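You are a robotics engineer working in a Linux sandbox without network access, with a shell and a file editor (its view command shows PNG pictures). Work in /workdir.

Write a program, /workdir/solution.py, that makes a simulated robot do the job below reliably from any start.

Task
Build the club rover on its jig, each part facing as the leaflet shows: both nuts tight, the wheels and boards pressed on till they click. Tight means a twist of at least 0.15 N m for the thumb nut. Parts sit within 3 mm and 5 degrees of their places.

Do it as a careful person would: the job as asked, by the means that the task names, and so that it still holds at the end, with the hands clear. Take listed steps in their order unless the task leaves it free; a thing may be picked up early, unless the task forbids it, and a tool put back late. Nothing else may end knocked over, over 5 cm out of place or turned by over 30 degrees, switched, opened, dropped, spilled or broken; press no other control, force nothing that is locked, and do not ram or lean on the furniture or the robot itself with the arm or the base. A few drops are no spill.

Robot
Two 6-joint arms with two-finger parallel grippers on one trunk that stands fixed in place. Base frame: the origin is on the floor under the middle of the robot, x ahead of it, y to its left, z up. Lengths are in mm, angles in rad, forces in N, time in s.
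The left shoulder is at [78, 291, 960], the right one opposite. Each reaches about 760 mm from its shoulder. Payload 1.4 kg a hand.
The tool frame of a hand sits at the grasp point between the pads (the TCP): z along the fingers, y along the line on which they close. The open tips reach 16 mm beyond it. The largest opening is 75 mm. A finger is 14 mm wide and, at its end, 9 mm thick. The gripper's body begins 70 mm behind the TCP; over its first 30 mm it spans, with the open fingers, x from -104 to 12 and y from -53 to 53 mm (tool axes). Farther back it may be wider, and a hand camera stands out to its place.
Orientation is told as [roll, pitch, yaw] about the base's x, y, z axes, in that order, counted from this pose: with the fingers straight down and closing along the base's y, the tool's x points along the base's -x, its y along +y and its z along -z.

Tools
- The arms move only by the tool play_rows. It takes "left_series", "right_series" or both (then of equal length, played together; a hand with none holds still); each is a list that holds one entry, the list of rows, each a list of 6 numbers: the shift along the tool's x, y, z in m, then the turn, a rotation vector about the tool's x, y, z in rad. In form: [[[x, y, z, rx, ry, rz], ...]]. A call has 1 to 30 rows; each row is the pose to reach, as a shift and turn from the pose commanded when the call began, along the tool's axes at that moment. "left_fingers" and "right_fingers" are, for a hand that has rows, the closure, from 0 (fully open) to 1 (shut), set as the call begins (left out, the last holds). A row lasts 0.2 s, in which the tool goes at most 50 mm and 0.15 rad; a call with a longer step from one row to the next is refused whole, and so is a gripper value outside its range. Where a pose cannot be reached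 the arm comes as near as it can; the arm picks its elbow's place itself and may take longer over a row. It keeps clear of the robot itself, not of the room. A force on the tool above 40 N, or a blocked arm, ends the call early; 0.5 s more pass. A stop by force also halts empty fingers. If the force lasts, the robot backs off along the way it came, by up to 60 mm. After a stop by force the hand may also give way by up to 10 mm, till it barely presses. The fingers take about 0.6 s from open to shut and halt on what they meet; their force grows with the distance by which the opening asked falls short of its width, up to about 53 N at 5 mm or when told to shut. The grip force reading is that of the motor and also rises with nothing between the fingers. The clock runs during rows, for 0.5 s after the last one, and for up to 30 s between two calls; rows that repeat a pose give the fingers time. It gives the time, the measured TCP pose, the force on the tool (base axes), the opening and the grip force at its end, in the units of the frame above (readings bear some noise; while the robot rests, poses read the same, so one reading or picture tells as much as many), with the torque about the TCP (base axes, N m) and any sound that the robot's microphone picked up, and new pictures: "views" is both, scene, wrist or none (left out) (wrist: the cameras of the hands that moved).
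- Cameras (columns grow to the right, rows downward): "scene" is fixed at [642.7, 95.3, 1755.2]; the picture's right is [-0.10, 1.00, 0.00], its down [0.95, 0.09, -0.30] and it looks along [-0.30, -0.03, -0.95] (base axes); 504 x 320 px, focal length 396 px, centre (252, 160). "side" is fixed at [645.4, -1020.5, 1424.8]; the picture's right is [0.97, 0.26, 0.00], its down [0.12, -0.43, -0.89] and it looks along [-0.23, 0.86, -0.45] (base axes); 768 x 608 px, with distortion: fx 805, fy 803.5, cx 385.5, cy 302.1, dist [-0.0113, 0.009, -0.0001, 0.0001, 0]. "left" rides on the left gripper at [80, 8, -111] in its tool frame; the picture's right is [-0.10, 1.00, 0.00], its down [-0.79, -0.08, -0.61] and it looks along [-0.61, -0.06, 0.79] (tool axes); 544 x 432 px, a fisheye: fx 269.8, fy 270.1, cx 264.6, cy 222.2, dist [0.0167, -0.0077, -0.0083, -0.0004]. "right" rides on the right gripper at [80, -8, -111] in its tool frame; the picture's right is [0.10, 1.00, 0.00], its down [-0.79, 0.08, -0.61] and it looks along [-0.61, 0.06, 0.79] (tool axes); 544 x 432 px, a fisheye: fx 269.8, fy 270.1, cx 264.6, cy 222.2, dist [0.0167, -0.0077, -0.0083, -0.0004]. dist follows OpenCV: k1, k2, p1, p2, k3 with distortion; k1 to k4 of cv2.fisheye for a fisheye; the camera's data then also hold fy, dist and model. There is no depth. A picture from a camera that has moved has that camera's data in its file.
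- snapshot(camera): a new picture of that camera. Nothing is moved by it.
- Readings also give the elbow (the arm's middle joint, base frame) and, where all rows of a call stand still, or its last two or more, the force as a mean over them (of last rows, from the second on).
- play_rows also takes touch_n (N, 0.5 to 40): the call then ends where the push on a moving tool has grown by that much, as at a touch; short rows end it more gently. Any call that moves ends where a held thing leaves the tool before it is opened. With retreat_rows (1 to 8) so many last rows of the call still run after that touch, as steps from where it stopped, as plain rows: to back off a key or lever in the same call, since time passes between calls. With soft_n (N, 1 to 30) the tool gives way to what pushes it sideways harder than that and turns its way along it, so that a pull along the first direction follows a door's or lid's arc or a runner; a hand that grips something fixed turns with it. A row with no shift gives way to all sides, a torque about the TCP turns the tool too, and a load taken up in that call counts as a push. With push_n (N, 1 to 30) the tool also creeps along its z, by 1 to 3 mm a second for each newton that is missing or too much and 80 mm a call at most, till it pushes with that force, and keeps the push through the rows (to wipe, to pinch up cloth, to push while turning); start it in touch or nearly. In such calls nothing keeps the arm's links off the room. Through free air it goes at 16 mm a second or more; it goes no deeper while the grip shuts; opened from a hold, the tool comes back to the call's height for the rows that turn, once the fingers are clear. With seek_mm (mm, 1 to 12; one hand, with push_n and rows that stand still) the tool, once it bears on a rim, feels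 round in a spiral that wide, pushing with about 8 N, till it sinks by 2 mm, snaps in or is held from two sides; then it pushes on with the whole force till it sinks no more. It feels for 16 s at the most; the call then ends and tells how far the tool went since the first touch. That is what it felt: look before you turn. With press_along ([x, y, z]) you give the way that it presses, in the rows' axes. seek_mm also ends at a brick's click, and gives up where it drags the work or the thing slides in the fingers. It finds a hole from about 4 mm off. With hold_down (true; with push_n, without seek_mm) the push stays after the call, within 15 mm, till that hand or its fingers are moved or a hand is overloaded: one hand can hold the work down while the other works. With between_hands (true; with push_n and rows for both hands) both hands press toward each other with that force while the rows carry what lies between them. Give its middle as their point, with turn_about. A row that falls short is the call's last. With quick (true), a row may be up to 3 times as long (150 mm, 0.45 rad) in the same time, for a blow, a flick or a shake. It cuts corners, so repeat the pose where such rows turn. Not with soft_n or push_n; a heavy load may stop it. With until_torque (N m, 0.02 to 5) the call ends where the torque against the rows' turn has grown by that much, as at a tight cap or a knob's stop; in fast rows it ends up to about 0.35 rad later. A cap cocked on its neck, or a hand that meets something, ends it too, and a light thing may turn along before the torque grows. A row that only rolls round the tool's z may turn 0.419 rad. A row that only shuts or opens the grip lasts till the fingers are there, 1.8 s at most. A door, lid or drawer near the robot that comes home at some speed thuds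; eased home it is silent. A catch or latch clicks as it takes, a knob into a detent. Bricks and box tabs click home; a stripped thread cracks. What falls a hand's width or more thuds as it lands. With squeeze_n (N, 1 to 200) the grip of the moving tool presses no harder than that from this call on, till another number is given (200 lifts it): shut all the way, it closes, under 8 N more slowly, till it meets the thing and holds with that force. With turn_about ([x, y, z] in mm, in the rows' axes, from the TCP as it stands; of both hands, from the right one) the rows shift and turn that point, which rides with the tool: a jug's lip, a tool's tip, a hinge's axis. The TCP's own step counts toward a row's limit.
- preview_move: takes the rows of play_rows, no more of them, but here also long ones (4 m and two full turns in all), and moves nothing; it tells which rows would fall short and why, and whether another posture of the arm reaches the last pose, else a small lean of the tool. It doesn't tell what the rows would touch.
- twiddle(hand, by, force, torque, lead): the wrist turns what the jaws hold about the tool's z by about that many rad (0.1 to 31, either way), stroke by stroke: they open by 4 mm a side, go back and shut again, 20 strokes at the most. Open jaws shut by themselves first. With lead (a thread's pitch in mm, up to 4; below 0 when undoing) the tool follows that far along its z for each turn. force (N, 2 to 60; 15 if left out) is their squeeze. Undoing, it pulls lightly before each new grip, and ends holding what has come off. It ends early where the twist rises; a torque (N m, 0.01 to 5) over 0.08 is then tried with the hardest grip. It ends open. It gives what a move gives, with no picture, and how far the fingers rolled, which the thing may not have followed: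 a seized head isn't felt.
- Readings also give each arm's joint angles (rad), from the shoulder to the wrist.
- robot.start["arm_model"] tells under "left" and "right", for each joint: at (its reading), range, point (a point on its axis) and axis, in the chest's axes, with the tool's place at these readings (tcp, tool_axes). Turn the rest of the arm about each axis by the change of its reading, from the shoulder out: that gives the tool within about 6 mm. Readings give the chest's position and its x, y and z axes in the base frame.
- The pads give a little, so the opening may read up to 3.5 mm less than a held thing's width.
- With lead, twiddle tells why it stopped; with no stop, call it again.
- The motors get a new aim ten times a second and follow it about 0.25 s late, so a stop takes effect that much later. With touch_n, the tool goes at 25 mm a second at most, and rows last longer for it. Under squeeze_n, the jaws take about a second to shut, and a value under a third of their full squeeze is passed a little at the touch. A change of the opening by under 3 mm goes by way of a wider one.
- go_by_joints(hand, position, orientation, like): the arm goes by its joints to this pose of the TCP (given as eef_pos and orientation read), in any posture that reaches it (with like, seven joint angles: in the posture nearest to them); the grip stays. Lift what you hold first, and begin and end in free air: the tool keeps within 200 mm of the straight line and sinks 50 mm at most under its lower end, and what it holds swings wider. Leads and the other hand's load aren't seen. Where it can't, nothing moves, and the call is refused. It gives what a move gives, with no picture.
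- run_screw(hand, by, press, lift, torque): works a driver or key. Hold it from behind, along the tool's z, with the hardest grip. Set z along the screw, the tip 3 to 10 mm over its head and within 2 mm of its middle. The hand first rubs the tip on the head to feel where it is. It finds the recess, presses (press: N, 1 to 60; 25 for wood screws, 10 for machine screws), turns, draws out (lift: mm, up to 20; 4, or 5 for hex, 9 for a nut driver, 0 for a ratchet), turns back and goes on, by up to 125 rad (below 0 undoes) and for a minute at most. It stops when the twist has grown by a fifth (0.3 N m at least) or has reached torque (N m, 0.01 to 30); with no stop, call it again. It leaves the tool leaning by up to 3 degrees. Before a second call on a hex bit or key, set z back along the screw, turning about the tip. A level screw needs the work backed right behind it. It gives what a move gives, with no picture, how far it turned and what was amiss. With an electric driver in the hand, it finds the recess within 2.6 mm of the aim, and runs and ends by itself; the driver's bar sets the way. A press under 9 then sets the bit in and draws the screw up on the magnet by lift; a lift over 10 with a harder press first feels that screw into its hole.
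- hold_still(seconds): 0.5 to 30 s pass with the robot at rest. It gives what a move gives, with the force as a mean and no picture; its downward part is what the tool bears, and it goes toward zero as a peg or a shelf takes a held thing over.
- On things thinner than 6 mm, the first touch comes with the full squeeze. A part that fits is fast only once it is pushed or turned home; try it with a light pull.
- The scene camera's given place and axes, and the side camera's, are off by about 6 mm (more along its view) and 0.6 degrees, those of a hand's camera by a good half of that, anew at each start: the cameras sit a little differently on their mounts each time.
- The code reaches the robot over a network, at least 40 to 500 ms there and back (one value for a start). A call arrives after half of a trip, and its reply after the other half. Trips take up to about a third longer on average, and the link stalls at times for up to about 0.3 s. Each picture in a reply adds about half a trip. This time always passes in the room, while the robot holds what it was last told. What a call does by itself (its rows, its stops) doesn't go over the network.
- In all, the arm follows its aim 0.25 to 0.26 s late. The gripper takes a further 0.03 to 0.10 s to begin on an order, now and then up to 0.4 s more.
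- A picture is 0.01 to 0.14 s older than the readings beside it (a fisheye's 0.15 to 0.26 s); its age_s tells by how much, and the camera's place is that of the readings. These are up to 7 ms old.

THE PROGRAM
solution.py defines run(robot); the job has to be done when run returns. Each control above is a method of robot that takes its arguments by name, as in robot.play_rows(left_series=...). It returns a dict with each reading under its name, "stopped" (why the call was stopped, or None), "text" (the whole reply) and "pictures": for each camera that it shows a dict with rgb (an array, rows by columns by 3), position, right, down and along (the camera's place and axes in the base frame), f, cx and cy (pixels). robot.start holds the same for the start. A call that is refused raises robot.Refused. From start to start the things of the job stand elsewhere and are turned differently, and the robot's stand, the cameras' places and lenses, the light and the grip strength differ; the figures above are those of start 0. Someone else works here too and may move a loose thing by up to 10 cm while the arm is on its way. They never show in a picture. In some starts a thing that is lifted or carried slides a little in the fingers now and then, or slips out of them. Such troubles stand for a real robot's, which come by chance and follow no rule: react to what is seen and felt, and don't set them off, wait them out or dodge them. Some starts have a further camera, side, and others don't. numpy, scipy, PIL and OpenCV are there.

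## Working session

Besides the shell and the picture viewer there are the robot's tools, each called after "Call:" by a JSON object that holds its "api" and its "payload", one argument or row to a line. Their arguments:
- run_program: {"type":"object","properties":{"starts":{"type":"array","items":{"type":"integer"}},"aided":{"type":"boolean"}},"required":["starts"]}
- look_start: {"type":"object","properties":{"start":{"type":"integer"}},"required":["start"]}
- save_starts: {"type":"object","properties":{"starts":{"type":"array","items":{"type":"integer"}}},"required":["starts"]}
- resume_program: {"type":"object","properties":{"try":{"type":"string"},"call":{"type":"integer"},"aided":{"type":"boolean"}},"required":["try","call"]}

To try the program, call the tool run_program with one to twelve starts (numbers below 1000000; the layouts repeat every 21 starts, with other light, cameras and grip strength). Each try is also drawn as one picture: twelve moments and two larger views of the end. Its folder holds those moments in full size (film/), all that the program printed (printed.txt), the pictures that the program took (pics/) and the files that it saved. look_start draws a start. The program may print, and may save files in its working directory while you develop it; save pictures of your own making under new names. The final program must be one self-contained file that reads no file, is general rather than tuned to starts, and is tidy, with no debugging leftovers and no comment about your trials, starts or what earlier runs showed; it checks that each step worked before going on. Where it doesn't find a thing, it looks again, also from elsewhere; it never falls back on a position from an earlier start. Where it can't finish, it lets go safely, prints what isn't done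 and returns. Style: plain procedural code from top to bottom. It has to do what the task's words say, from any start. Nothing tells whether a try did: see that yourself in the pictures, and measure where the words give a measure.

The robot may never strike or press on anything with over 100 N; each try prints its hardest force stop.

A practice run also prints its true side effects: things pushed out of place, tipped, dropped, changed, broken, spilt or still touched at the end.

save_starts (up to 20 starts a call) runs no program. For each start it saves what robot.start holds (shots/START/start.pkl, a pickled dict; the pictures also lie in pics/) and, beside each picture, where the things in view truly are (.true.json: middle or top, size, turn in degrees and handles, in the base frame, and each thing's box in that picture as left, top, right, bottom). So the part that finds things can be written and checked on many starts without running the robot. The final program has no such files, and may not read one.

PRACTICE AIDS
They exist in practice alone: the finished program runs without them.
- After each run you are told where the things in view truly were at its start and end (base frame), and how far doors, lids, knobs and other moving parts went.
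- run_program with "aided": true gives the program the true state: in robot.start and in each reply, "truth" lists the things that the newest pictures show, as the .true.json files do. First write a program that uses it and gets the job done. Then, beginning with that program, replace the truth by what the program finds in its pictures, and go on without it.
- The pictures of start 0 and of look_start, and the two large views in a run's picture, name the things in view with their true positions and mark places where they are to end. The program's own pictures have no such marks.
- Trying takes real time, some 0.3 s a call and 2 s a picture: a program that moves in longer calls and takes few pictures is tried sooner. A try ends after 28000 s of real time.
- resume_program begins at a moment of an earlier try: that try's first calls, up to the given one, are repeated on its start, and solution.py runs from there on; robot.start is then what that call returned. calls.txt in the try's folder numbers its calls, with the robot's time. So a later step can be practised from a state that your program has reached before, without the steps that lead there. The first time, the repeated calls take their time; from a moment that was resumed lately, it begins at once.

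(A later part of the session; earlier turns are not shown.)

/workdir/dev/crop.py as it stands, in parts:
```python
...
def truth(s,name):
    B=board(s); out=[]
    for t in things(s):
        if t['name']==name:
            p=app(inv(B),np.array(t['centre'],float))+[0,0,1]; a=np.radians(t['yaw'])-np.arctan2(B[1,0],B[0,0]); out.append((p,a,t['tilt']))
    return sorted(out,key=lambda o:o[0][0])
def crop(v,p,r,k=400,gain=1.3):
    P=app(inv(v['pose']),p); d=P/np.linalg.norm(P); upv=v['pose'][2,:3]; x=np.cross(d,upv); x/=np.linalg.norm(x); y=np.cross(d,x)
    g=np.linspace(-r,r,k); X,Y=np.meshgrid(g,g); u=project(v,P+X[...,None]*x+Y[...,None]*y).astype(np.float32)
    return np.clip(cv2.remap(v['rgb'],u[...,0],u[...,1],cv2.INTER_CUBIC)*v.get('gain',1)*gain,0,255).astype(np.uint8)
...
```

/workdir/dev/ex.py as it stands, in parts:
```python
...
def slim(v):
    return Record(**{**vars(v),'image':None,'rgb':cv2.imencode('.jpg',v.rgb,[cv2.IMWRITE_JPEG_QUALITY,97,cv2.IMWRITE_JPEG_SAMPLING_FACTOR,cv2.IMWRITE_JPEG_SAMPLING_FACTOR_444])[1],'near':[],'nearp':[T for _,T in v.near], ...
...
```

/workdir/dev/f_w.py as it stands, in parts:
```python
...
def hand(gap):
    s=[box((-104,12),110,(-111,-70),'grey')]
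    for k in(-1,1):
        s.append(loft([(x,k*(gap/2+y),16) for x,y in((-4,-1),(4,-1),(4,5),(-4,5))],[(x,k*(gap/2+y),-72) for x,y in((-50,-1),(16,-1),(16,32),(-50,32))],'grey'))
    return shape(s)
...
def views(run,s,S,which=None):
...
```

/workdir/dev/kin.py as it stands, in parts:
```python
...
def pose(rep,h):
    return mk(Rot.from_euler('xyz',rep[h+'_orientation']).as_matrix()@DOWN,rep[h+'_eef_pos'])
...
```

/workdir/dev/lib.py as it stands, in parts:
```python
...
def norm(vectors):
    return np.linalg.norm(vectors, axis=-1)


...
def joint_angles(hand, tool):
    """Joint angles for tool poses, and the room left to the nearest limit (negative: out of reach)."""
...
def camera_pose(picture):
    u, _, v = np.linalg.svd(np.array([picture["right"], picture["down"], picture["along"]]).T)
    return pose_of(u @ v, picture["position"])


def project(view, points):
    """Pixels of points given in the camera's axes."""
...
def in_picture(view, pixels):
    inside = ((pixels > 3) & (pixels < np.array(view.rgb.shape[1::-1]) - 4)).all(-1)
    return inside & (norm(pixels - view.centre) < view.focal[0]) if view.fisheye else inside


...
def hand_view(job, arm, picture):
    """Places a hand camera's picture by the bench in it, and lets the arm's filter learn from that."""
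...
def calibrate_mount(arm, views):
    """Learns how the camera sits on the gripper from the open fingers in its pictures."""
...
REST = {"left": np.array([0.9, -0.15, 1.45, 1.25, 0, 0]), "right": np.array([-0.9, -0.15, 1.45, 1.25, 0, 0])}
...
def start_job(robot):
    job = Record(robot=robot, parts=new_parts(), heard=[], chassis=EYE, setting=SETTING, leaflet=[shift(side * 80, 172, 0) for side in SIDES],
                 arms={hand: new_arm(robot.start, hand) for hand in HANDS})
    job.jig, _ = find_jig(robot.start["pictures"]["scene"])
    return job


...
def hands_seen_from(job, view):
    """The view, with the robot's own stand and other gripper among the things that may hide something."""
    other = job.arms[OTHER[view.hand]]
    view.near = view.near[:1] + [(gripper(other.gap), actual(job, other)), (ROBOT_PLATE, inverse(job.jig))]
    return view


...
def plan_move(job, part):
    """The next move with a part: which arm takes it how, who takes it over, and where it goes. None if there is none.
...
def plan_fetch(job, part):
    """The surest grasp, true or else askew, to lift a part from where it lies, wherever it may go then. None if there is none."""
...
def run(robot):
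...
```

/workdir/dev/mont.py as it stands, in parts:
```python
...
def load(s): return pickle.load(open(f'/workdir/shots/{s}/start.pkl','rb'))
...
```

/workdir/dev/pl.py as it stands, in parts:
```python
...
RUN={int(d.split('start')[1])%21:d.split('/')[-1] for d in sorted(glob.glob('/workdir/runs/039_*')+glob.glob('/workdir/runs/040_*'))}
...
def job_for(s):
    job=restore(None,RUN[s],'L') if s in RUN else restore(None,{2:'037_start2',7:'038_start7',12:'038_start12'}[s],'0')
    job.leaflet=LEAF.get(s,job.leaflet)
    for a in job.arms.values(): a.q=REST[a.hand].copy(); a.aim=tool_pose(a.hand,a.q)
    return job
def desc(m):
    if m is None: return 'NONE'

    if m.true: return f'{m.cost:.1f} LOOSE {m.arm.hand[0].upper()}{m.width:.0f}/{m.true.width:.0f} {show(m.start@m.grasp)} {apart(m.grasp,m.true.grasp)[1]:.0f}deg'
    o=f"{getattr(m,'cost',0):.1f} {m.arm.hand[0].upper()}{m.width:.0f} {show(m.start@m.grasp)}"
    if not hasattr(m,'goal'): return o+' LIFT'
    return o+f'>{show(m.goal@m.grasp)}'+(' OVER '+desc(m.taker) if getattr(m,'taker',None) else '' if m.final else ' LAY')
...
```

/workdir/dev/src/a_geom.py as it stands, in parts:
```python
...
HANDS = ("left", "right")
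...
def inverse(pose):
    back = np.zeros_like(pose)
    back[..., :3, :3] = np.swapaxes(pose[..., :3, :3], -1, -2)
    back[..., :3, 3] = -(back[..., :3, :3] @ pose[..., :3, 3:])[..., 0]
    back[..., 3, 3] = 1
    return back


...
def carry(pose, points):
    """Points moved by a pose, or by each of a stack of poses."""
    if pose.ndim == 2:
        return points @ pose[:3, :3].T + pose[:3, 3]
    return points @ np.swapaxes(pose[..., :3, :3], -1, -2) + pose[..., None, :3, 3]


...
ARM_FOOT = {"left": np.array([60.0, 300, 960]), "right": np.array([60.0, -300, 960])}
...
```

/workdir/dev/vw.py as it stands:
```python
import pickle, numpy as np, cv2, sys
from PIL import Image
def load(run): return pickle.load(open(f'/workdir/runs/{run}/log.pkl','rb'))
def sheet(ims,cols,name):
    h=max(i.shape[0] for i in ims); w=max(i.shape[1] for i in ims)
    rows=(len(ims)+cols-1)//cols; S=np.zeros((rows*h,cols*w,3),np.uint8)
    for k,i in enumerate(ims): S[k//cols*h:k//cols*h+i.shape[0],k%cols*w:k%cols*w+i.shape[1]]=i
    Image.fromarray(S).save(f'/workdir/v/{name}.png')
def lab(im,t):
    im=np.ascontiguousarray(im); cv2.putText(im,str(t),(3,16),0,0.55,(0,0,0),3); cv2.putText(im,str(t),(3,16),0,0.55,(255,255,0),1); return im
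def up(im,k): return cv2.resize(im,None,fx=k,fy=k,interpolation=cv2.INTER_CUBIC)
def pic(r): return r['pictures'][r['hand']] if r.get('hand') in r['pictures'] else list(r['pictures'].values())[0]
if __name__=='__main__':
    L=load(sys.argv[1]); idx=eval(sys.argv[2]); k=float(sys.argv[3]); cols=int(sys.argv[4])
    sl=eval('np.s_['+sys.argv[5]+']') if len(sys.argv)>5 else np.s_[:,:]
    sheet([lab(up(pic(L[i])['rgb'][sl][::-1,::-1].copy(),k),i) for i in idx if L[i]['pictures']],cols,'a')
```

Call:
{"api": "run_program", "payload": {
  "starts": [256,271]
}}

```text
start 256: the program ran to its end; ended at 2752 s after 1066 calls; force stops 0; side effects: none; picture: runs/049_start256/film.png
truly, at the start (base frame, mm): battery holder middle [513.0, 68.0, 760.0], turned -48.0 degrees; gear motor middle [486.0, 132.0, 761.0], turned 36.0 degrees; gear motor middle [264.0, -90.0, 761.0], turned 53.0 degrees; motor clamp middle [556.0, 208.0, 762.0], turned -135.0 degrees; thumb nut middle [448.0, 239.0, 747.0], turned 104.0 degrees; thumb nut middle [576.0, -70.0, 757.0], turned 77.0 degrees; drive wheel middle [587.0, 36.0, 778.0], turned 135.0 degrees; drive wheel middle [360.0, -191.0, 778.0], turned -45.0 degrees; controller board middle [538.0, -112.0, 762.0], turned 59.0 degrees; line sensor middle [194.0, -252.0, 762.0], turned -17.0 degrees; sonar module middle [287.0, 17.0, 758.0], turned -113.0 degrees; rover chassis middle [428.0, -32.0, 787.0], turned -135.0 degrees; green work board middle [421.0, -25.0, 757.0], turned -135.0 degrees; knurled nut middle [194.0, -399.0, 757.0], turned 135.0 degrees; rover leaflet middle [566.0, -304.0, 873.0], turned -138.0 degrees
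truly, at the end (base frame, mm): battery holder middle [462.0, -65.0, 784.0], turned -135.0 degrees; gear motor middle [498.0, -26.0, 785.0], turned 44.0 degrees; gear motor middle [424.0, -101.0, 785.0], turned 46.0 degrees; motor clamp middle [468.0, -70.0, 800.0], turned -134.0 degrees; thumb nut middle [487.0, -51.0, 811.0], turned 86.0 degrees; thumb nut middle [449.0, -90.0, 811.0], turned 61.0 degrees; drive wheel middle [524.0, -28.0, 785.0], turned -39.0 degrees; drive wheel middle [426.0, -128.0, 785.0], turned 132.0 degrees; controller board middle [414.0, -17.0, 789.0], turned -135.0 degrees; line sensor middle [188.0, -244.0, 764.0], turned -49.0 degrees; sonar module middle [287.0, 18.0, 758.0], turned -113.0 degrees; class computer middle [213.0, -552.0, 777.0], turned -45.0 degrees; repair board middle [280.0, -570.0, 745.0], turned -45.0 degrees; knurled nut middle [194.0, -399.0, 757.0], turned 135.0 degrees; air duct middle [406.0, -618.0, 757.0], turned -45.0 degrees; fan middle [319.0, -694.0, 757.0], turned -33.0 degrees
the line sensor is nowhere to be seen; trying again
the line sensor is nowhere to be seen; trying again
the line sensor is nowhere to be seen; trying again
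the right arm finds no clear way; trying again
the line sensor is not between the fingers; trying again
no hand can get at the line sensor; trying again
the line sensor is not between the fingers; trying again
the line sensor is nowhere to be seen; trying again
the line sensor is nowhere to be seen; trying again
the line sensor is not between the fingers; trying again
Giving up: the line sensor could not be built in.
Not done: line sensor, sonar.

start 271: the program ran to its end; ended at 1113 s after 486 calls; force stops 0; side effects: none; picture: runs/049_start271/film.png
truly, at the start (base frame, mm): battery holder middle [569.0, 185.0, 760.0], turned -67.0 degrees; gear motor middle [351.0, 336.0, 761.0], turned 80.0 degrees; gear motor middle [351.0, 23.0, 761.0], turned 99.0 degrees; motor clamp middle [346.0, 440.0, 762.0], turned -90.0 degrees; thumb nut middle [430.0, 324.0, 757.0], turned 31.0 degrees; thumb nut middle [384.0, 550.0, 749.0], turned 176.0 degrees; drive wheel middle [490.0, 340.0, 778.0], turned 180.0 degrees; drive wheel middle [490.0, 20.0, 778.0], turned 0.0 degrees; controller board middle [486.0, -80.0, 772.0], turned -90.0 degrees; line sensor middle [311.0, -178.0, 762.0], turned 133.0 degrees; sonar module middle [612.0, -113.0, 748.0], turned 102.0 degrees; rover chassis middle [425.0, 180.0, 787.0], turned -90.0 degrees; green work board middle [416.0, 180.0, 757.0], turned -90.0 degrees; knurled nut middle [519.0, -245.0, 757.0], turned 180.0 degrees; rover leaflet middle [712.0, 201.0, 873.0], turned -90.0 degrees
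truly, at the end (base frame, mm): battery holder middle [473.0, 179.0, 784.0], turned -90.0 degrees; gear motor middle [472.0, 233.0, 785.0], turned 89.0 degrees; gear motor middle [471.0, 127.0, 785.0], turned 90.0 degrees; motor clamp middle [481.0, 179.0, 800.0], turned 89.0 degrees; thumb nut middle [481.0, 152.0, 811.0], turned -32.0 degrees; thumb nut middle [482.0, 206.0, 811.0], turned 45.0 degrees; drive wheel middle [492.0, 249.0, 785.0], turned 2.0 degrees; drive wheel middle [492.0, 110.0, 785.0], turned 7.0 degrees; controller board middle [405.0, 180.0, 789.0], turned -91.0 degrees; line sensor middle [336.0, 180.0, 779.0], turned -88.0 degrees; sonar module middle [363.0, 180.0, 792.0], turned -90.0 degrees
The rover is built.
```

View /workdir/runs/049_start256/film.png

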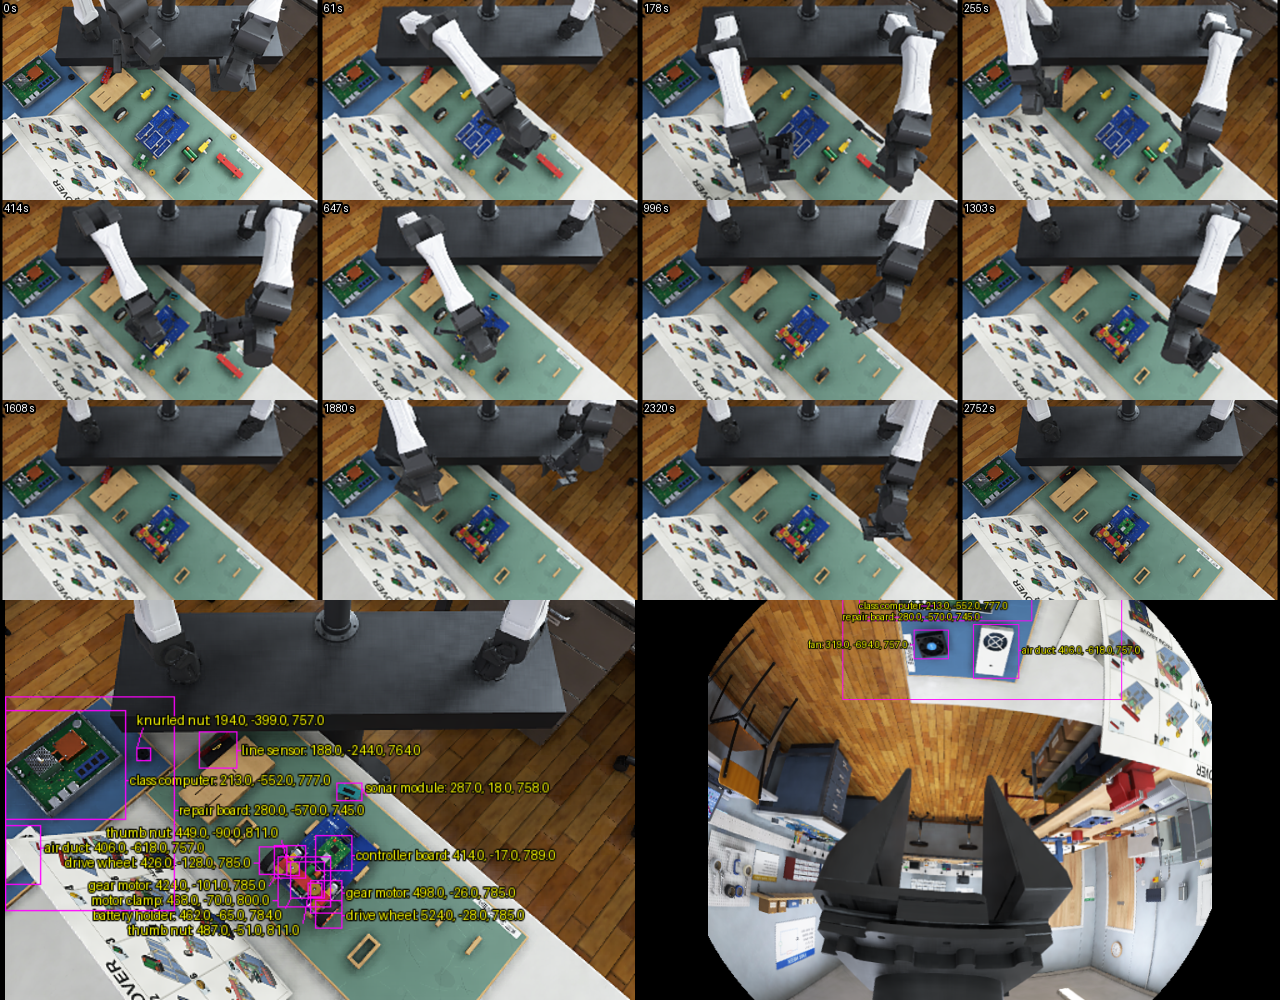

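```bash
cd /workdir; ls runs/049_start256; ls runs/049_start256/pics | wc -l; sed -n 1,150p dev/src/i_search.py; cat dev/dv.py
```

```text
calls.txt
film
film.png
pics
printed.txt
solution.py
738


# ---------------------------------------------------------------- searching the bench

SIGHTS = unit(np.array([np.cos(np.arange(200) * 2.39996), np.sin(np.arange(200) * 2.39996), np.tan(np.arcsin(np.linspace(-0.995, 0.995, 200)))]).T)
TONE_CORNER, TONE_STEP, TONE_CELLS, STRAY_SHARE = np.array([-6, -6, 9.2]), 0.2, (72, 56, 29), 1e-5
GLOSS = {"green": 1, "maroon": 1, "teal": 1, "blue": 1, "cell": 0.6, "copper": 0.5, "red": 0.3, "yellow": 0.3, "orange": 0.2, "black": 0.15}
UNKNOWN = model([box("paper", 470, (192, 560), (TABLE, TABLE + 0.1)), box("paper", (-700, -395), (70, 560), (TABLE, TABLE + 0.1)),
                 box("paper", (405, 700), (75, 560), (MAT, MAT + 0.1))], 50)


def view_of(job, target, earlier=()):
    """A close picture of a point, if possible from another side than the earlier ones. None if no hand can get one."""
    options = []
    for arm in job.arms.values():
        q, sights, fars = viewpoints(job, arm, target, (170, 200, 240, 290, 350, 430))
        cost = fars / 110 + 2 * np.maximum(sights[:, 2] + 0.65, 0) + 0.25 * norm(q - arm.q)
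        for view in earlier:
            cost += 6 * np.maximum(sights @ unit(target - view.pose[:3, 3]) - 0.7, 0)
        options += [(cost[index], arm, q[index]) for index in np.argsort(cost)[:24:4]]
    for _, arm, q in sorted(options, key=lambda option: option[0]):
        view = look_from(job, arm, q)
        if view is not None and view.sure:
            return view
    return None


def survey(job, points):
    """Pictures from the hands that show each of these points well, and twice if that can be done."""
    options = []
    for arm in job.arms.values():
        q = np.concatenate([viewpoints(job, arm, point, (250, 310, 390, 480))[0] for point in points[::len(points) // 14 + 1]])
        options += [(arm, row) for row in q[::len(q) // 1500 + 1]]
    cameras = np.concatenate([true_tool(job, arm, np.reshape([q for a, q in options if a is arm], (-1, 6))) @ mount_pose(arm)
                              for arm in job.arms.values()])
    local = carry(inverse(cameras), points)
    across, down = np.arctan2(local[..., 0], local[..., 2]), np.arctan2(local[..., 1], np.hypot(local[..., 0], local[..., 2]))
    steep = np.minimum((cameras[:, None, 2, 3] - MAT) / norm(local) / 0.7, 1)
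    worth = (np.hypot(across, down) < 0.82) * (down < -0.15) * (down > -0.62) * steep * np.minimum(330 / norm(local), 1) ** 2
    wanted, chosen, views = np.ones(len(points)), [], []
    while len(chosen) < 14 and (worth @ wanted).max() > 0.016 * len(points) + 0.5:
        best = (worth @ wanted).argmax()
        chosen.append(options[best])
        wanted *= 1 - 0.75 * worth[best]
        worth *= np.minimum(norm(cameras[:, :3, 3] - cameras[best, :3, 3]) / 120, 1)[:, None]
    while chosen:
        arm, q = chosen.pop(np.argmin([norm(q - arm.q) + 100 * (arm.hand == "right") for arm, q in chosen]))
        views.append(look_from(job, arm, q))
    return [view for view in views if view is not None and view.sure]


def bench_points(middle=(0, 0), radius=1000):
    """Points just above the bench, where a loose part may lie."""
    points = np.mgrid[-420:421:30, -190:171:30, MAT + 10:MAT + 11].reshape(3, -1).T
    return points[norm(points[:, :2] - middle[:2]) < radius]


def find_leaflet(job, views):
    """Finds where the leaflet stands by the pictures on it, which are darker than the paper round them."""
    middles = np.array([(-153, 222), (-50, 215), (50, 132), (168, 142), (-140, 45), (-28, 52), (128, 50)])
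    ring = turn(2, np.arange(10) * np.pi / 5)[:, :2, 0]
    flat = (middles[:, None] + np.array([16, 46])[:, None, None, None] * ring).reshape(-1, 2)
    points = carry(shift(0, 0, TABLE) @ turn(0, np.radians(59.5)), np.c_[flat, np.zeros(len(flat))])
    poses = np.array([shift(x, y, 0) @ turn(2, np.radians(yaw)) for x in range(-120, 121, 5) for y in range(160, 206, 5) for yaw in range(-12, 13, 2)])
    total = np.zeros(len(poses))
    for view in views:
        pixels = project(view, carry(inverse(view.pose) @ poses, points))
        inner, outer = np.split(np.where(in_picture(view, pixels), np.log(sample(view.image, pixels).sum(-1) + 60), np.nan), 2, 1)
        total += np.nan_to_num(np.clip(outer - inner, -0.6, 0.6)).mean(1)
    print("leaflet", poses[total.argmax()][:2, 3], round(np.degrees(poses[total.argmax()][1, 0])), total.max().round(2), np.median(total).round(2))  #dbg
    if total.max() > 0.5 + max(np.median(total), 0):
        job.leaflet = [poses[total.argmax()]]


def tone_cells(tones):
    cells = np.clip((tones - TONE_CORNER) / TONE_STEP, 0, np.array(TONE_CELLS) - 1).astype(int)
    return np.ravel_multi_index(np.moveaxis(cells, -1, 0), TONE_CELLS)


@lru_cache(None)
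def tone_shares():
    """How often each paint shows in each cell of tones under changing light, shade and gloss. The last row: anything at all."""
    random, count, shares = np.random.default_rng(0), 20000, []
    for name, (*colour, spread) in PAINTS.items():
        light = np.exp(random.normal(0, 0.13 * spread ** 2, count)) * np.minimum(random.uniform(0.3, 2.2, count), 1)
        gloss = GLOSS.get(name, 0.02) * 260 * random.random(count) ** 6
        cells = tone_cells(tone(np.minimum(np.outer(light, colour) + gloss[:, None], 255)))
        counts = np.bincount(cells, minlength=np.prod(TONE_CELLS)).reshape(TONE_CELLS) / count
        shares.append(sum(share * gaussian_filter(counts, width / TONE_STEP) for share, width in ((0.7, 0.2), (0.3, 0.5))).ravel())
    return np.float32(shares + [np.mean(shares, 0) + 2 * STRAY_SHARE])


def backdrop(job, view, ways, others):
    """Along a 2-D array of rays: the cells of the picture's tones, how well known things explain them, and how far these are."""
    pixels = project(view, ways)
    cells = tone_cells(tone(sample(view.image, pixels)))
    depth, paint, thing, _ = cast([(UNKNOWN, EYE), (job.setting, EYE)] + others + view.near, view.pose, ways.reshape(-1, 3))
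    depth, paint = np.where(thing == 0, 1e4, depth).reshape(cells.shape), np.where(thing == 0, -1, paint).reshape(cells.shape)
    explained = np.max([cv2.dilate(np.uint8(paint == index), np.ones((3, 3))) * tone_shares()[index, cells] for index in np.unique(paint)], 0)
    return cells, explained, np.where(in_picture(view, pixels), depth, 0)


def evidence(cells, explained, paint):
    """Log of the odds that pixels show a paint rather than what is known to be there."""
    return np.clip(np.log((tone_shares()[paint, cells] + STRAY_SHARE) / (explained + STRAY_SHARE)), -2, 3)


def cluttered(points):
    """Whether points lie among the tools and leads beside the mat."""
    return (np.abs(points[..., 0]) > 410) & (points[..., 1] > 55)


def likely_spots(job, kind, views, others, count):
    """Points just above the bench where the pictures show most of a part's telling colours."""
    grid = np.moveaxis(np.mgrid[-480:481:4, -196:241:4], 0, -1)
    floor = height_map(job, job.parts)[0][grid[..., 1] - MAP_CORNER[1], grid[..., 0] - MAP_CORNER[0]]
    points = np.dstack([grid, np.minimum(floor, DECK) + 10])
    total, weights = 0, 0.3
    for view in views:
        local = carry(inverse(view.pose), points)
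        cells, explained, depth = backdrop(job, view, unit(local), others)
        weight = (depth > norm(local) - 15) * np.minimum(300 / norm(local), 1.5) ** 3
        odds = np.max([evidence(cells, explained + 0.5 * tone_shares()[-1, cells], PAINT_INDEX[paint]) for paint in kind.telling], 0)
        total, weights = total + weight * np.maximum(odds, 0) ** 2, weights + weight
    heat, spots = cv2.GaussianBlur(total / weights, (0, 0), kind.radius / 10) * np.where(cluttered(grid), 0.05, 1), []
    job.heat = heat.copy()  #dbg
    while len(spots) < count and (not spots or heat.max() > 0.15 * spots[0][1]):
        spots.append((points[np.unravel_index(heat.argmax(), heat.shape)], heat.max()))
        heat[norm(grid - spots[-1][0][:2]) < 1.3 * kind.radius + 10] = 0
    return [spot for spot, _ in spots]


def appearances(kind):
    """For each direction of sight: evenly spread points on the part as it looks from there, their paints, and its area."""
    if kind.looks is None:
        points, paints, areas = [], [], []
        grid = np.mgrid[-1.3:1.3:44j, -1.3:1.3:44j, 60:61].reshape(3, -1).T
        for sight in SIGHTS:
            axes = Rotation.align_vectors([sight], [UP])[0].as_matrix()
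            eye = pose_of(axes, kind.middle - 60 * kind.radius * sight)
            depth, paint, thing, _ = cast([(kind.shape, EYE)], eye, unit(grid))
            seen = np.flatnonzero(thing == 0)
            chosen = seen[(np.arange(110) * 0.618034 % 1 * len(seen)).astype(int)]
            points.append(carry(eye, unit(grid)[chosen] * depth[chosen, None]))
            paints.append(paint[chosen])
            areas.append(len(seen) * (kind.radius * 2.6 / 43) ** 2)
        kind.looks = np.float32(points), np.array(paints), np.array(areas)
    return kind.looks


# dev helpers on top of lib
from lib import *
import pickle, sys
from vw import sheet, lab, up, load
from tab import things, frame
np.set_printoptions(precision=2,suppress=True,linewidth=170)
def board(s):
    o,a,R=frame(things(s%21)); a=np.round(a/(np.pi/4))*np.pi/4
    return shift(np.round(o))@turn(2,a)
def truth(s,name):
    B=board(s); out=[]
    for t in things(s):
        if t['name']==name: out.append((carry(inverse(B),np.array(t['centre'],float)),np.radians(t['yaw'])-np.arctan2(B[1,0],B[0,0]),t['tilt']))
    return sorted(out,key=lambda o:o[0][0])
def crop(v,p,r,k=400,scene=(),only=None,gain=1.15):
    P=carry(inverse(v.pose),np.asarray(p,float)); D=norm(P); d=P/D; x=unit(np.cross(d,v.pose[2,:3])); y=np.cross(d,x)
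    g=np.linspace(-r,r,k); X,Y=np.meshgrid(g,g); u=project(v,P+X[...,None]*x+Y[...,None]*y).astype(np.float32)
    im=np.clip(cv2.remap(v.rgb,u,None,cv2.INTER_CUBIC)*v.gain*gain,0,255).astype(np.uint8); scene=list(scene)
    for j,(S,T) in enumerate(scene):
        if only is not None and j not in only: continue
        R=rays(v,outline(v,S,T,scene[:j]+scene[j+1:]+v.near)[1]); R=R[R@d>.2]; R=R*(D/(R@d))[:,None]
        for a,b in zip(R@x,R@y): cv2.circle(im,(int((a+r)/(2*r)*(k-1)*8),int((b+r)/(2*r)*(k-1)*8)),7,(255,0,255),-1,cv2.LINE_AA,3)
    return im
def full(v,scene=(),k=1,only=None):
    im=np.clip(v.rgb*v.gain,0,255).astype(np.uint8); im=up(im,k); scene=list(scene)
    for j,(S,T) in enumerate(scene):
        if only is not None and j not in only: continue
        for u in outline(v,S,T,scene[:j]+scene[j+1:]+v.near)[1]: cv2.circle(im,tuple(np.round(((u+.5)*k-.5)*8).astype(int)),5,(255,0,255),-1,cv2.LINE_AA,3)
    return im[::-1,::-1].copy() if v.fisheye else im
def refine(build,par,free,obs,reaches=(4,3,2,2),spread=(3,3,3,.03,.03,.03),step=1.5,psig=2.):
    """obs: Record(view,T,g,others)"""
    par=dict(par); p0=np.array([par[k] for k in free]); h=np.array([.1,.1,.1,.001,.001,.001]); steps=[from_step(e) for e in np.diag(h)]
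    groups=sorted({o.g for o in obs}); nf=len(free); B=lambda p:build(Record(**p))
    for reach in reaches:
        S=model(B(par),step); seen=[edge_candidates(o.view,S,o.T,o.others,reach) for o in obs]
        dS=[(model(B({**par,k:par[k]+.05}),step,S.counts).points-S.points)/.05 for k in free]; pts=S.points.copy()
        for sigma in np.geomspace(reach*0.6,0.5,5):
            N=nf+6*len(groups); H=np.diag(np.r_[np.full(nf,1/psig**2),np.tile(1/np.array(spread)**2,len(groups))]); b=np.zeros(N); b[:nf]=(p0-[par[k] for k in free])/psig**2; rs=[];ws=[]
            for o,(i,u,n,pos,power) in zip(obs,seen):
                v=o.view; A=inverse(v.pose)@o.T; X=pts[i]; u0=project(v,carry(A,X)); g=groups.index(o.g)
                J=np.stack([((project(v,carry(A,X+d[i]*.05))-u0)*n).sum(1)/.05 for d in dS]+[((project(v,carry(A@e,X))-u0)*n).sum(1)/hh for e,hh in zip(steps,h)],1)
                r,w=pull_of_edges(((u0-u)*n).sum(1),pos,power,sigma); rs.append(r);ws.append(w); w=w/sigma**2; ix=np.r_[np.arange(nf),nf+6*g+np.arange(6)]
                H[np.ix_(ix,ix)]+=J.T@(J*w[:,None]); b[ix]+=J.T@(w*r)
            x=np.linalg.solve(H,b)
            for k,d,e in zip(free,dS,x): par[k]+=e; pts+=d*e
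            for o in obs: g=groups.index(o.g); o.T=o.T@from_step(x[nf+6*g:nf+6*g+6])
    sd=np.sqrt(np.diag(np.linalg.inv(H))); rs,ws=np.concatenate(rs),np.concatenate(ws)
    print('rms',np.sqrt((ws*rs**2).sum()/ws.sum()).round(2),'inl',ws.mean().round(2),', '.join(f'{k}={par[k]:.1f}'+(f'(±{s:.1f})' if s>.25 else '') for k,s in zip(free,sd)))
    return par
def colours(obs,S):
    acc={}; names=list(PAINTS)
    for o in obs:
        v=o.view; c=project(v,carry(inverse(v.pose)@o.T,S.corners)); lo,hi=np.maximum(c.min(0),0).astype(int),np.minimum(c.max(0),[543,431]).astype(int)
        if (hi<=lo+2).any(): continue
        U=np.stack(np.meshgrid(np.arange(lo[0],hi[0]),np.arange(lo[1],hi[1])),-1)
        _,paint,thing,_=cast([(S,o.T)]+o.others+v.near,v.pose,rays(v,U.reshape(-1,2))); paint=np.where((thing==0)&in_picture(v,U.reshape(-1,2)),paint,-1).reshape(U.shape[:2]).astype(np.float32)
        ok=(cv2.erode(paint,np.ones((3,3)))==cv2.dilate(paint,np.ones((3,3))))
        for p in np.unique(paint[ok]):
            if p>=0: acc.setdefault(names[int(p)],[]).append(v.image[lo[1]:hi[1],lo[0]:hi[0]][ok&(paint==p)])
    for k,a in acc.items():
        a=np.concatenate(a); t=tone(a); print(k,len(a),np.median(a,0).round().astype(int),'sd',(1.48*np.median(abs(t-np.median(t,0)),0)).round(1),end='; ')
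    print()
def oldviews():
    V=pickle.load(open('/workdir/dev/V.pkl','rb')); out={}
    for run,vs in V.items():
        for (i,h),p in vs.items():
            v=new_view(p,shift(0,0,-1)@p['pose']); set_gain(v,p['gain']*[82/80,118/120,1.01]); v.hand=h; v.gap=p['gap']; v.score=p['score']; out[run[:3]+run[9:],i,h[0]]=v
    return out
def newviews(f='V2.pkl'):
    V=pickle.load(open('/workdir/dev/'+f,'rb'))
    for v in V.values(): set_gain(v,v.gain)
    return {k:v for k,v in V.items() if v.sure}
```

```bash
cd /workdir/dev; export OMP_NUM_THREADS=1 OPENBLAS_NUM_THREADS=1
cat > t42.py <<'E'
from pl import *
job=job_for(4); print(RUN[4]); print(truth(4,'line sensor')); print(carry(inverse(job.jig),np.zeros(3)), {h:carry(job.jig,np.array(ARM_FOOT[h])) for h in HANDS}, ARM_FOOT)
for p in job.parts: print(p.name,None if p.pose is None else (carry(p.pose,p.kind.middle).round(),p.pose[2,:3].round(2),p.plain))
p=job.parts[9]
if p.pose is not None:
    print(desc(plan_move(job,p))); print(desc(plan_fetch(job,p)))
E
python3 t42.py; head -30 ../runs/049_start256/calls.txt; ls ../runs/049_start256/pics | head -8; grep -n "ARM_FOOT\b" src/a_geom.py; sed -n 60,194p src/e_calib.py
```

```text
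039_start214
[(array([321.03,  -9.9 , 762.  ]), np.float64(2.0594885173533086), 0)]
[ 275.17 -341.08   -0.  ] {'left': array([ 608.08, -295.84,  960.  ]), 'right': array([180.11, 124.69, 960.  ])} {'left': array([ 60., 300., 960.]), 'right': array([  60., -300.,  960.])}
battery holder (array([-131.,  -10.,  759.]), array([ 0., -0.,  1.]), True)
left motor (array([-157.,  -75.,  761.]), array([-0.,  0., -1.]), True)
right motor (array([157., -75., 761.]), array([0., 0., 1.]), True)
clamp (array([-261.,  -80.,  761.]), array([-0.01,  0.01,  1.  ]), True)
left thumb nut (array([-207., -178.,  747.]), array([-0.,  0.,  1.]), True)
right thumb nut (array([-78., 132., 756.]), array([ 0., -0.,  1.]), True)
left wheel (array([-160.,   64.,  777.]), array([-0.01, -0.5 ,  0.86]), True)
right wheel (array([161.,  65., 777.]), array([ 0.01, -0.68,  0.73]), True)
controller (array([-20., 135., 761.]), array([-0.,  0.,  1.]), True)
line sensor (array([322., -10., 764.]), array([-0.01, -0.02,  1.  ]), False)
sonar (array([  65., -135.,  757.]), array([-0.,  1.,  0.]), True)
NONE
1.2 R29 cX t15@-58 LIFT
1 2.3 s go_by_joints
2 5.6 s play_rows
3 6.5 s go_by_joints
4 10.0 s play_rows
5 17.0 s play_rows
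6 17.8 s snapshot
7 20.5 s play_rows
8 21.3 s snapshot
9 25.0 s play_rows
10 25.7 s snapshot
11 29.1 s play_rows
12 29.9 s snapshot
13 32.8 s play_rows
14 33.6 s snapshot
15 36.7 s play_rows
16 37.4 s snapshot
17 41.4 s play_rows
18 42.2 s snapshot
19 45.8 s play_rows
20 46.6 s snapshot
21 49.0 s play_rows
22 49.8 s snapshot
23 52.5 s play_rows
24 53.3 s snapshot
25 57.2 s play_rows
26 61.0 s play_rows
27 61.7 s snapshot
28 65.9 s play_rows
29 66.7 s snapshot
30 69.8 s play_rows
000_left.json
000_left.png
000_right.json
000_right.png
000_scene.json
000_scene.png
000_side.json
000_side.png
93:ARM_FOOT = {"left": np.array([60.0, 300, 960]), "right": np.array([60.0, -300, 960])}
102:    upper = shift(ARM_FOOT[hand]) @ turn(2, q[..., 0]) @ shift(SHOULDER, 0, 0) @ turn(1, q[..., 1])
116:    centre = tool[..., :3, 3] - HAND[0] * x - HAND[2] * z - ARM_FOOT[hand]

def forget_locally(arm):
    """The local remainder fades as the arm moves on."""
    keep = np.ones(len(FIRST_DOUBT))
    keep[LOCAL] = 0.9 * np.exp(-norm(arm.q - arm.q_seen) / 0.4)
    arm.errors, arm.q_seen = arm.errors * keep, arm.q
    arm.doubt = arm.doubt * np.outer(keep, keep) + np.diag((1.00002 - keep ** 2) * FIRST_DOUBT ** 2)


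def painted_points(view, scene, pitch):
    """Points of the first model of a scene as a grid of pixels sees them, with their paints and pixels."""
    pixels = pixel_grid(view, pitch)
    ways = rays(view, pixels)
    depth, paint, thing, _ = cast(scene + view.near, view.pose, ways)
    seen = thing == 0
    return carry(view.pose, ways[seen] * depth[seen, None]), paint[seen], pixels[seen]


def colour_match(view, points, paint, poses):
    """How well painted points match the picture at each pose of a stack."""
    pixels = project(view, carry(inverse(view.pose) @ poses, points))
    return np.where(in_picture(view, pixels), likeness(tone(sample(view.image, pixels)), paint), 0.4).mean(-1)


def balance_colours(view, scene):
    """Evens out the camera's exposure and cast by the green mat, or by whatever else is known."""
    _, paint, pixels = painted_points(view, scene, 9)
    seen = view.rgb[pixels[:, 1], pixels[:, 0]] + 1.0
    ratio = COLOURS[paint] / seen
    on_mat = (paint == PAINT_INDEX["mat"]) & (seen[:, 1] > 1.1 * seen[:, 0]) & (seen[:, 1] > seen[:, 2])
    if on_mat.sum() > 30:
        set_gain(view, np.median(ratio[on_mat], 0))
    elif len(ratio) > 30:
        set_gain(view, view.gain * np.median(ratio[:, 1]) / view.gain[1])


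def find_jig(picture):
    """The jig's pose in the base frame from the fixed camera overhead, and how well it matches."""
    view = new_view(picture, camera_pose(picture))
    set_gain(view, 125 / view.rgb.mean((0, 1)) ** 0.5 / view.rgb.mean() ** 0.5)
    floor = np.mgrid[-420:421:28, -200:201:20].reshape(2, -1).T
    floor = np.r_[floor, np.mgrid[-50:51:12, -80:81:14].reshape(2, -1).T, np.mgrid[225:300:14, -70:91:20].reshape(2, -1).T]
    ways = np.c_[floor, np.full(len(floor), -5000)]
    depth, paint, _, _ = cast([(SETTING, EYE)], shift(0, 0, MAT + 5000), unit(ways))
    points = unit(ways) * depth[:, None] + (0, 0, MAT + 5000)
    best, spans = np.array([480.0, 30, -np.pi / 2]), np.array([160, 260, 1.3])
    for counts in ((9, 14, 19), (7, 7, 7), (7, 7, 7)):
        tried = best + np.stack(np.meshgrid(*[np.linspace(-1, 1, n) for n in counts]), -1).reshape(-1, 3) * spans
        poses = turn(2, tried[:, 2])
        poses[:, :2, 3] = tried[:, :2]
        chosen = colour_match(view, points, paint, poses).argmax()
        best, spans, jig = tried[chosen], 2.4 * spans / np.array(counts), poses[chosen]
        balance_colours(view, [(SETTING, jig)])
    found = fit_edges(SETTING, jig, [view], [], (15, 15, 0.01, 1e-5, 1e-5, 0.05), (6, 3, 2))
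    return found.pose, found.score


def aim_roughly(view, setting, doubt):
    """Turns a view's camera to where the bench's colours match best."""
    for span in (3 * doubt, 0.8 * doubt):
        points, paint, _ = painted_points(view, [(setting, EYE)], 14)
        if len(points) < 30:
            return
        turns = np.tile(EYE, (7 ** 3, 1, 1))
        turns[:, :3, :3] = Rotation.from_rotvec(np.mgrid[-1:1:7j, -1:1:7j, -1:1:7j].reshape(3, -1).T * span).as_matrix()
        match = colour_match(view, points, paint, view.pose @ inverse(turns) @ inverse(view.pose))
        place_view(view, view.pose @ turns[match.argmax()])
        balance_colours(view, [(setting, EYE)])


def place_view(view, pose):
    """Moves a view's camera, and with it the gripper in front of it."""
    view.near = [(shape, pose @ inverse(view.pose) @ at) for shape, at in view.near]
    view.pose = pose


def known_parts(job, but=None):
    return [(part.kind.shape, part.pose) for part in job.parts if part.pose is not None and part is not but]


def sight_bench(job, view, expected, doubt):
    """Fits the bench to a picture whose camera is expected at a pose. `step` leads from there to where it truly is."""
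    place_view(view, expected)
    angle = np.sqrt(np.diag(doubt)[3:].max() + np.diag(doubt)[:3].max() / 250 ** 2)
    if angle > 0.015:
        aim_roughly(view, job.setting, min(angle, 0.05))
    reaches = (10, 5, 2) if angle > 0.008 else (5, 2)
    found = fit_edges(job.setting, EYE, [view], known_parts(job), 4 * doubt, reaches, expected, view.pose @ inverse(expected))
    found.step = to_step(inverse(expected) @ inverse(found.pose) @ view.pose)
    found.news = found.information - np.linalg.inv(4 * doubt) + np.diag([1e-4] * 3 + [1.0] * 3)
    return found


def hand_view(job, arm, picture):
    """Places a hand camera's picture by the bench in it, and lets the arm's filter learn from that."""
    forget_locally(arm)
    expected, slopes = expected_camera(job, arm)
    view = new_view(picture, expected)
    view.hand, view.near = arm.hand, [(gripper(arm.gap), expected @ inverse(mount_pose(arm)))]
    set_gain(view, arm.gain)
    balance_colours(view, [(job.setting, EYE)] + known_parts(job))
    found = sight_bench(job, view, expected, slopes @ arm.doubt @ slopes.T)
    if found.score < 0.32:
        wider = arm.doubt + np.diag(SURPRISE_DOUBT ** 2)
        anew = sight_bench(job, view, expected, slopes @ wider @ slopes.T)
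        print(" [anew", round(found.score, 2), round(anew.score, 2), anew.count, anew.step.round(2), end="]")  #dbg
        if anew.score > max(0.34, 1.3 * found.score) and anew.score * anew.count > 30:
            found, arm.doubt = anew, wider
    view.score = found.score  #dbg
    view.sure = found.score > 0.25 and found.score * found.count > 30
    if view.sure:
        learn(arm, slopes, np.linalg.solve(found.news, found.information @ found.step), 12 * np.linalg.inv(found.news) + np.diag(SIGHT_DOUBT ** 2))
        arm.gain = view.gain
    place_view(view, true_tool(job, arm, arm.q) @ mount_pose(arm))
    return view


def calibrate_mount(arm, views):
    """Learns how the camera sits on the gripper from the open fingers in its pictures."""
    palm = model([box("grey", (-104, 7), 130, (-111, -38.4))])
    seen = [Record(**{**vars(view), "pose": mount_pose(arm), "near": [(palm, EYE)]}) for view in views]
    found = fit_edges(model(finger_solids(arm.gap), 1.5), EYE, seen, [], np.diag(FIRST_DOUBT[MOUNT] ** 2), (12, 6, 3, 2), seen[0].pose)
    if found.score > 0.3:
        step = to_step(inverse(seen[0].pose) @ inverse(found.pose) @ seen[0].pose)
        noise = np.linalg.inv(found.information) * len(views) + np.diag(SIGHT_DOUBT ** 2)
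        learn(arm, np.eye(len(FIRST_DOUBT))[MOUNT], step, noise)
    return found.score > 0.3


def new_arm(reply, hand):
    read = read_pose(reply, hand)
    q = joint_angles(hand, read)[0]
    return Record(hand=hand, aim=read, lost=True, q=q, q_seen=q, gap=reply[hand + "_finger_gap"], held=None, grip=None, width=0,
                  lead=np.zeros(6), errors=np.zeros(len(FIRST_DOUBT)), doubt=np.diag(FIRST_DOUBT ** 2), gain=np.ones(3),
                  mount=inverse(read) @ camera_pose(reply["pictures"][hand]))
```

```bash
cd /workdir/dev; export OMP_NUM_THREADS=1 OPENBLAS_NUM_THREADS=1; cat vw.py; ls ../runs/049_start256/pics | sed -n 9,30p | tr '\n' ' '; cat ../runs/049_start256/pics/00[1-9]_left.json | head -30; sed -n 30,130p ../runs/049_start256/calls.txt | tr '\n' ';'; ls ../shots | tr '\n' ' '
```

```text
import pickle, numpy as np, cv2, sys
from PIL import Image
def load(run): return pickle.load(open(f'/workdir/runs/{run}/log.pkl','rb'))
def sheet(ims,cols,name):
    h=max(i.shape[0] for i in ims); w=max(i.shape[1] for i in ims)
    rows=(len(ims)+cols-1)//cols; S=np.zeros((rows*h,cols*w,3),np.uint8)
    for k,i in enumerate(ims): S[k//cols*h:k//cols*h+i.shape[0],k%cols*w:k%cols*w+i.shape[1]]=i
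    Image.fromarray(S).save(f'/workdir/v/{name}.png')
def lab(im,t):
    im=np.ascontiguousarray(im); cv2.putText(im,str(t),(3,16),0,0.55,(0,0,0),3); cv2.putText(im,str(t),(3,16),0,0.55,(255,255,0),1); return im
def up(im,k): return cv2.resize(im,None,fx=k,fy=k,interpolation=cv2.INTER_CUBIC)
def pic(r): return r['pictures'][r['hand']] if r.get('hand') in r['pictures'] else list(r['pictures'].values())[0]
if __name__=='__main__':
    L=load(sys.argv[1]); idx=eval(sys.argv[2]); k=float(sys.argv[3]); cols=int(sys.argv[4])
    sl=eval('np.s_['+sys.argv[5]+']') if len(sys.argv)>5 else np.s_[:,:]
    sheet([lab(up(pic(L[i])['rgb'][sl][::-1,::-1].copy(),k),i) for i in idx if L[i]['pictures']],cols,'a')
008_left.json 008_left.png 010_left.json 010_left.png 013_left.json 013_left.png 015_left.json 015_left.png 018_left.json 018_left.png 020_left.json 020_left.png 023_right.json 023_right.png 025_right.json 025_right.png 028_right.json 028_right.png 031_right.json 031_right.png 035_right.json 035_right.png {"position": [280.5, 314.6, 1038.1], "right": [0.7637, 0.6444, 0.0389], "down": [0.2693, -0.3729, 0.888], "along": [0.5867, -0.6677, -0.4583], "f": 269.8, "cx": 264.6, "cy": 222.2, "fy": 270.1, "dist": [0.0167, -0.0077, -0.0083, -0.0004], "model": "fisheye", "age_s": 0.191}30 69.8 s play_rows;31 70.5 s snapshot;32 98.7 s play_rows;33 99.4 s snapshot;34 103.6 s play_rows;35 104.4 s snapshot;36 112.0 s play_rows;37 112.8 s snapshot;38 114.3 s play_rows;39 115.1 s snapshot;40 147.8 s play_rows;41 148.6 s snapshot;42 151.1 s play_rows;43 151.8 s snapshot;44 154.6 s play_rows;45 155.3 s snapshot;46 158.1 s play_rows;47 158.8 s snapshot;48 163.7 s play_rows;49 164.5 s snapshot;50 166.8 s play_rows;51 167.6 s snapshot;52 170.5 s play_rows;53 171.2 s snapshot;54 174.3 s play_rows;55 175.0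 s snapshot;56 177.6 s play_rows;57 178.3 s snapshot;58 181.6 s play_rows;59 182.3 s snapshot;60 184.7 s play_rows;61 185.4 s snapshot;62 190.7 s play_rows;63 191.5 s snapshot;64 194.1 s play_rows;65 194.8 s snapshot;66 202.6 s play_rows;67 203.4 s snapshot;68 207.6 s play_rows;69 208.3 s snapshot;70 214.2 s play_rows;71 214.9 s snapshot;72 217.0 s play_rows;73 217.8 s snapshot;74 225.8 s play_rows;75 226.5 s snapshot;76 228.8 s play_rows;77 229.6 s snapshot;78 231.9 s play_rows;79 232.6 s snapshot;80 236.6 s play_rows;81 237.4 s snapshot;82 241.6 s play_rows;83 242.3 s snapshot;84 246.3 s play_rows;85 247.1 s snapshot;86 249.3 s play_rows;87 250.1 s snapshot;88 254.3 s play_rows;89 255.0 s snapshot;90 258.6 s play_rows;91 259.3 s snapshot;92 262.4 s play_rows;93 263.1 s snapshot;94 265.6 s play_rows;95 266.4 s snapshot;96 272.5 s play_rows;97 273.2 s snapshot;98 276.2 s play_rows;99 277.0 s snapshot;100 282.6 s play_rows;101 283.3 s snapshot;102 287.2 s play_rows;103 287.9 s snapshot;104 313.2 s play_rows;105 314.0 s snapshot;106 316.2 s play_rows;107 317.9 s play_rows;108 319.3 s play_rows;109 320.9 s play_rows;110 325.3 s play_rows;111 326.1 s snapshot;112 330.5 s play_rows;113 331.3 s snapshot;114 333.4 s play_rows;115 334.6 s play_rows;116 335.9 s play_rows;117 339.9 s play_rows;118 341.2 s play_rows;119 342.5 s play_rows;120 343.8 s play_rows;121 345.3 s play_rows;122 346.7 s play_rows;123 348.2 s play_rows;124 349.0 s snapshot;125 350.0 s snapshot;126 353.3 s play_rows;127 354.0 s snapshot;128 356.3 s play_rows;129 358.0 s play_rows;130 359.4 s play_rows;0 1 10 11 12 13 14 15 16 17 18 19 2 20 21 22 23 24 25 26 27 28 29 3 30 31 32 33 34 35 36 37 38 39 4 5 6 7 8 9 
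```

Call:
{"api": "save_starts", "payload": {
  "starts": [256]
}}

```text
shots/256: start.pkl, pics/000_scene.true.json, pics/000_right.true.json, pics/000_left.true.json, pics/000_side.true.json
```

```bash
cd /workdir/dev; export OMP_NUM_THREADS=1 OPENBLAS_NUM_THREADS=1
cat > rp.py <<'E'
# rebuild views from the pictures of a tidy run
from ex import *
import glob,json
from PIL import Image
def picture(f):
    p=json.load(open(f[:-4]+'.json')); p['rgb']=np.array(Image.open(f).convert('RGB')); return p
def rebuild(run,upto):
    st=pickle.load(open(f"/workdir/shots/{run.split('start')[1]}/start.pkl",'rb'))
    job=start_job(Record(start=st,n=0)); views=[]
    for a in job.arms.values(): a.q=REST[a.hand].copy()
    for f in sorted(glob.glob(f'/workdir/runs/{run}/pics/*.png'),key=lambda f:int(f.split('/')[-1].split('_')[0])):
        n,h=f.split('/')[-1][:-4].split('_')
        if int(n)==0: continue
        if len(views)>=upto: break
        p=picture(f); arm=job.arms[h]; arm.q=joint_angles(h,camera_pose(p)@inverse(arm.mount))[0]
        v=hands_seen_from(job,lib.hand_view(job,arm,p)); v.call=int(n); views.append(v)
        if len(views)==12:
            for a in job.arms.values(): calibrate_mount(a,[v for v in views if v.hand==a.hand])
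    return job,views
E
cat > t43.py <<'E'
from rp import *
job,V=rebuild('049_start256',48)
pickle.dump([slim(v) for v in V],open('V256.pkl','wb'))
spot=np.array([322,-10,762.]); ims=[]
T=job_T=None
for i,v in enumerate(V):
    P=carry(inverse(v.pose),spot)
    if in_picture(v,project(v,P)): ims.append(lab(crop(v,spot,70,240),f'{i} {v.hand[0]} {norm(P):.0f} {v.score:.2f}'))
sheet(ims[:24],6,'a'); print(len(ims))
E
python3 t43.py
```

```text
31
```

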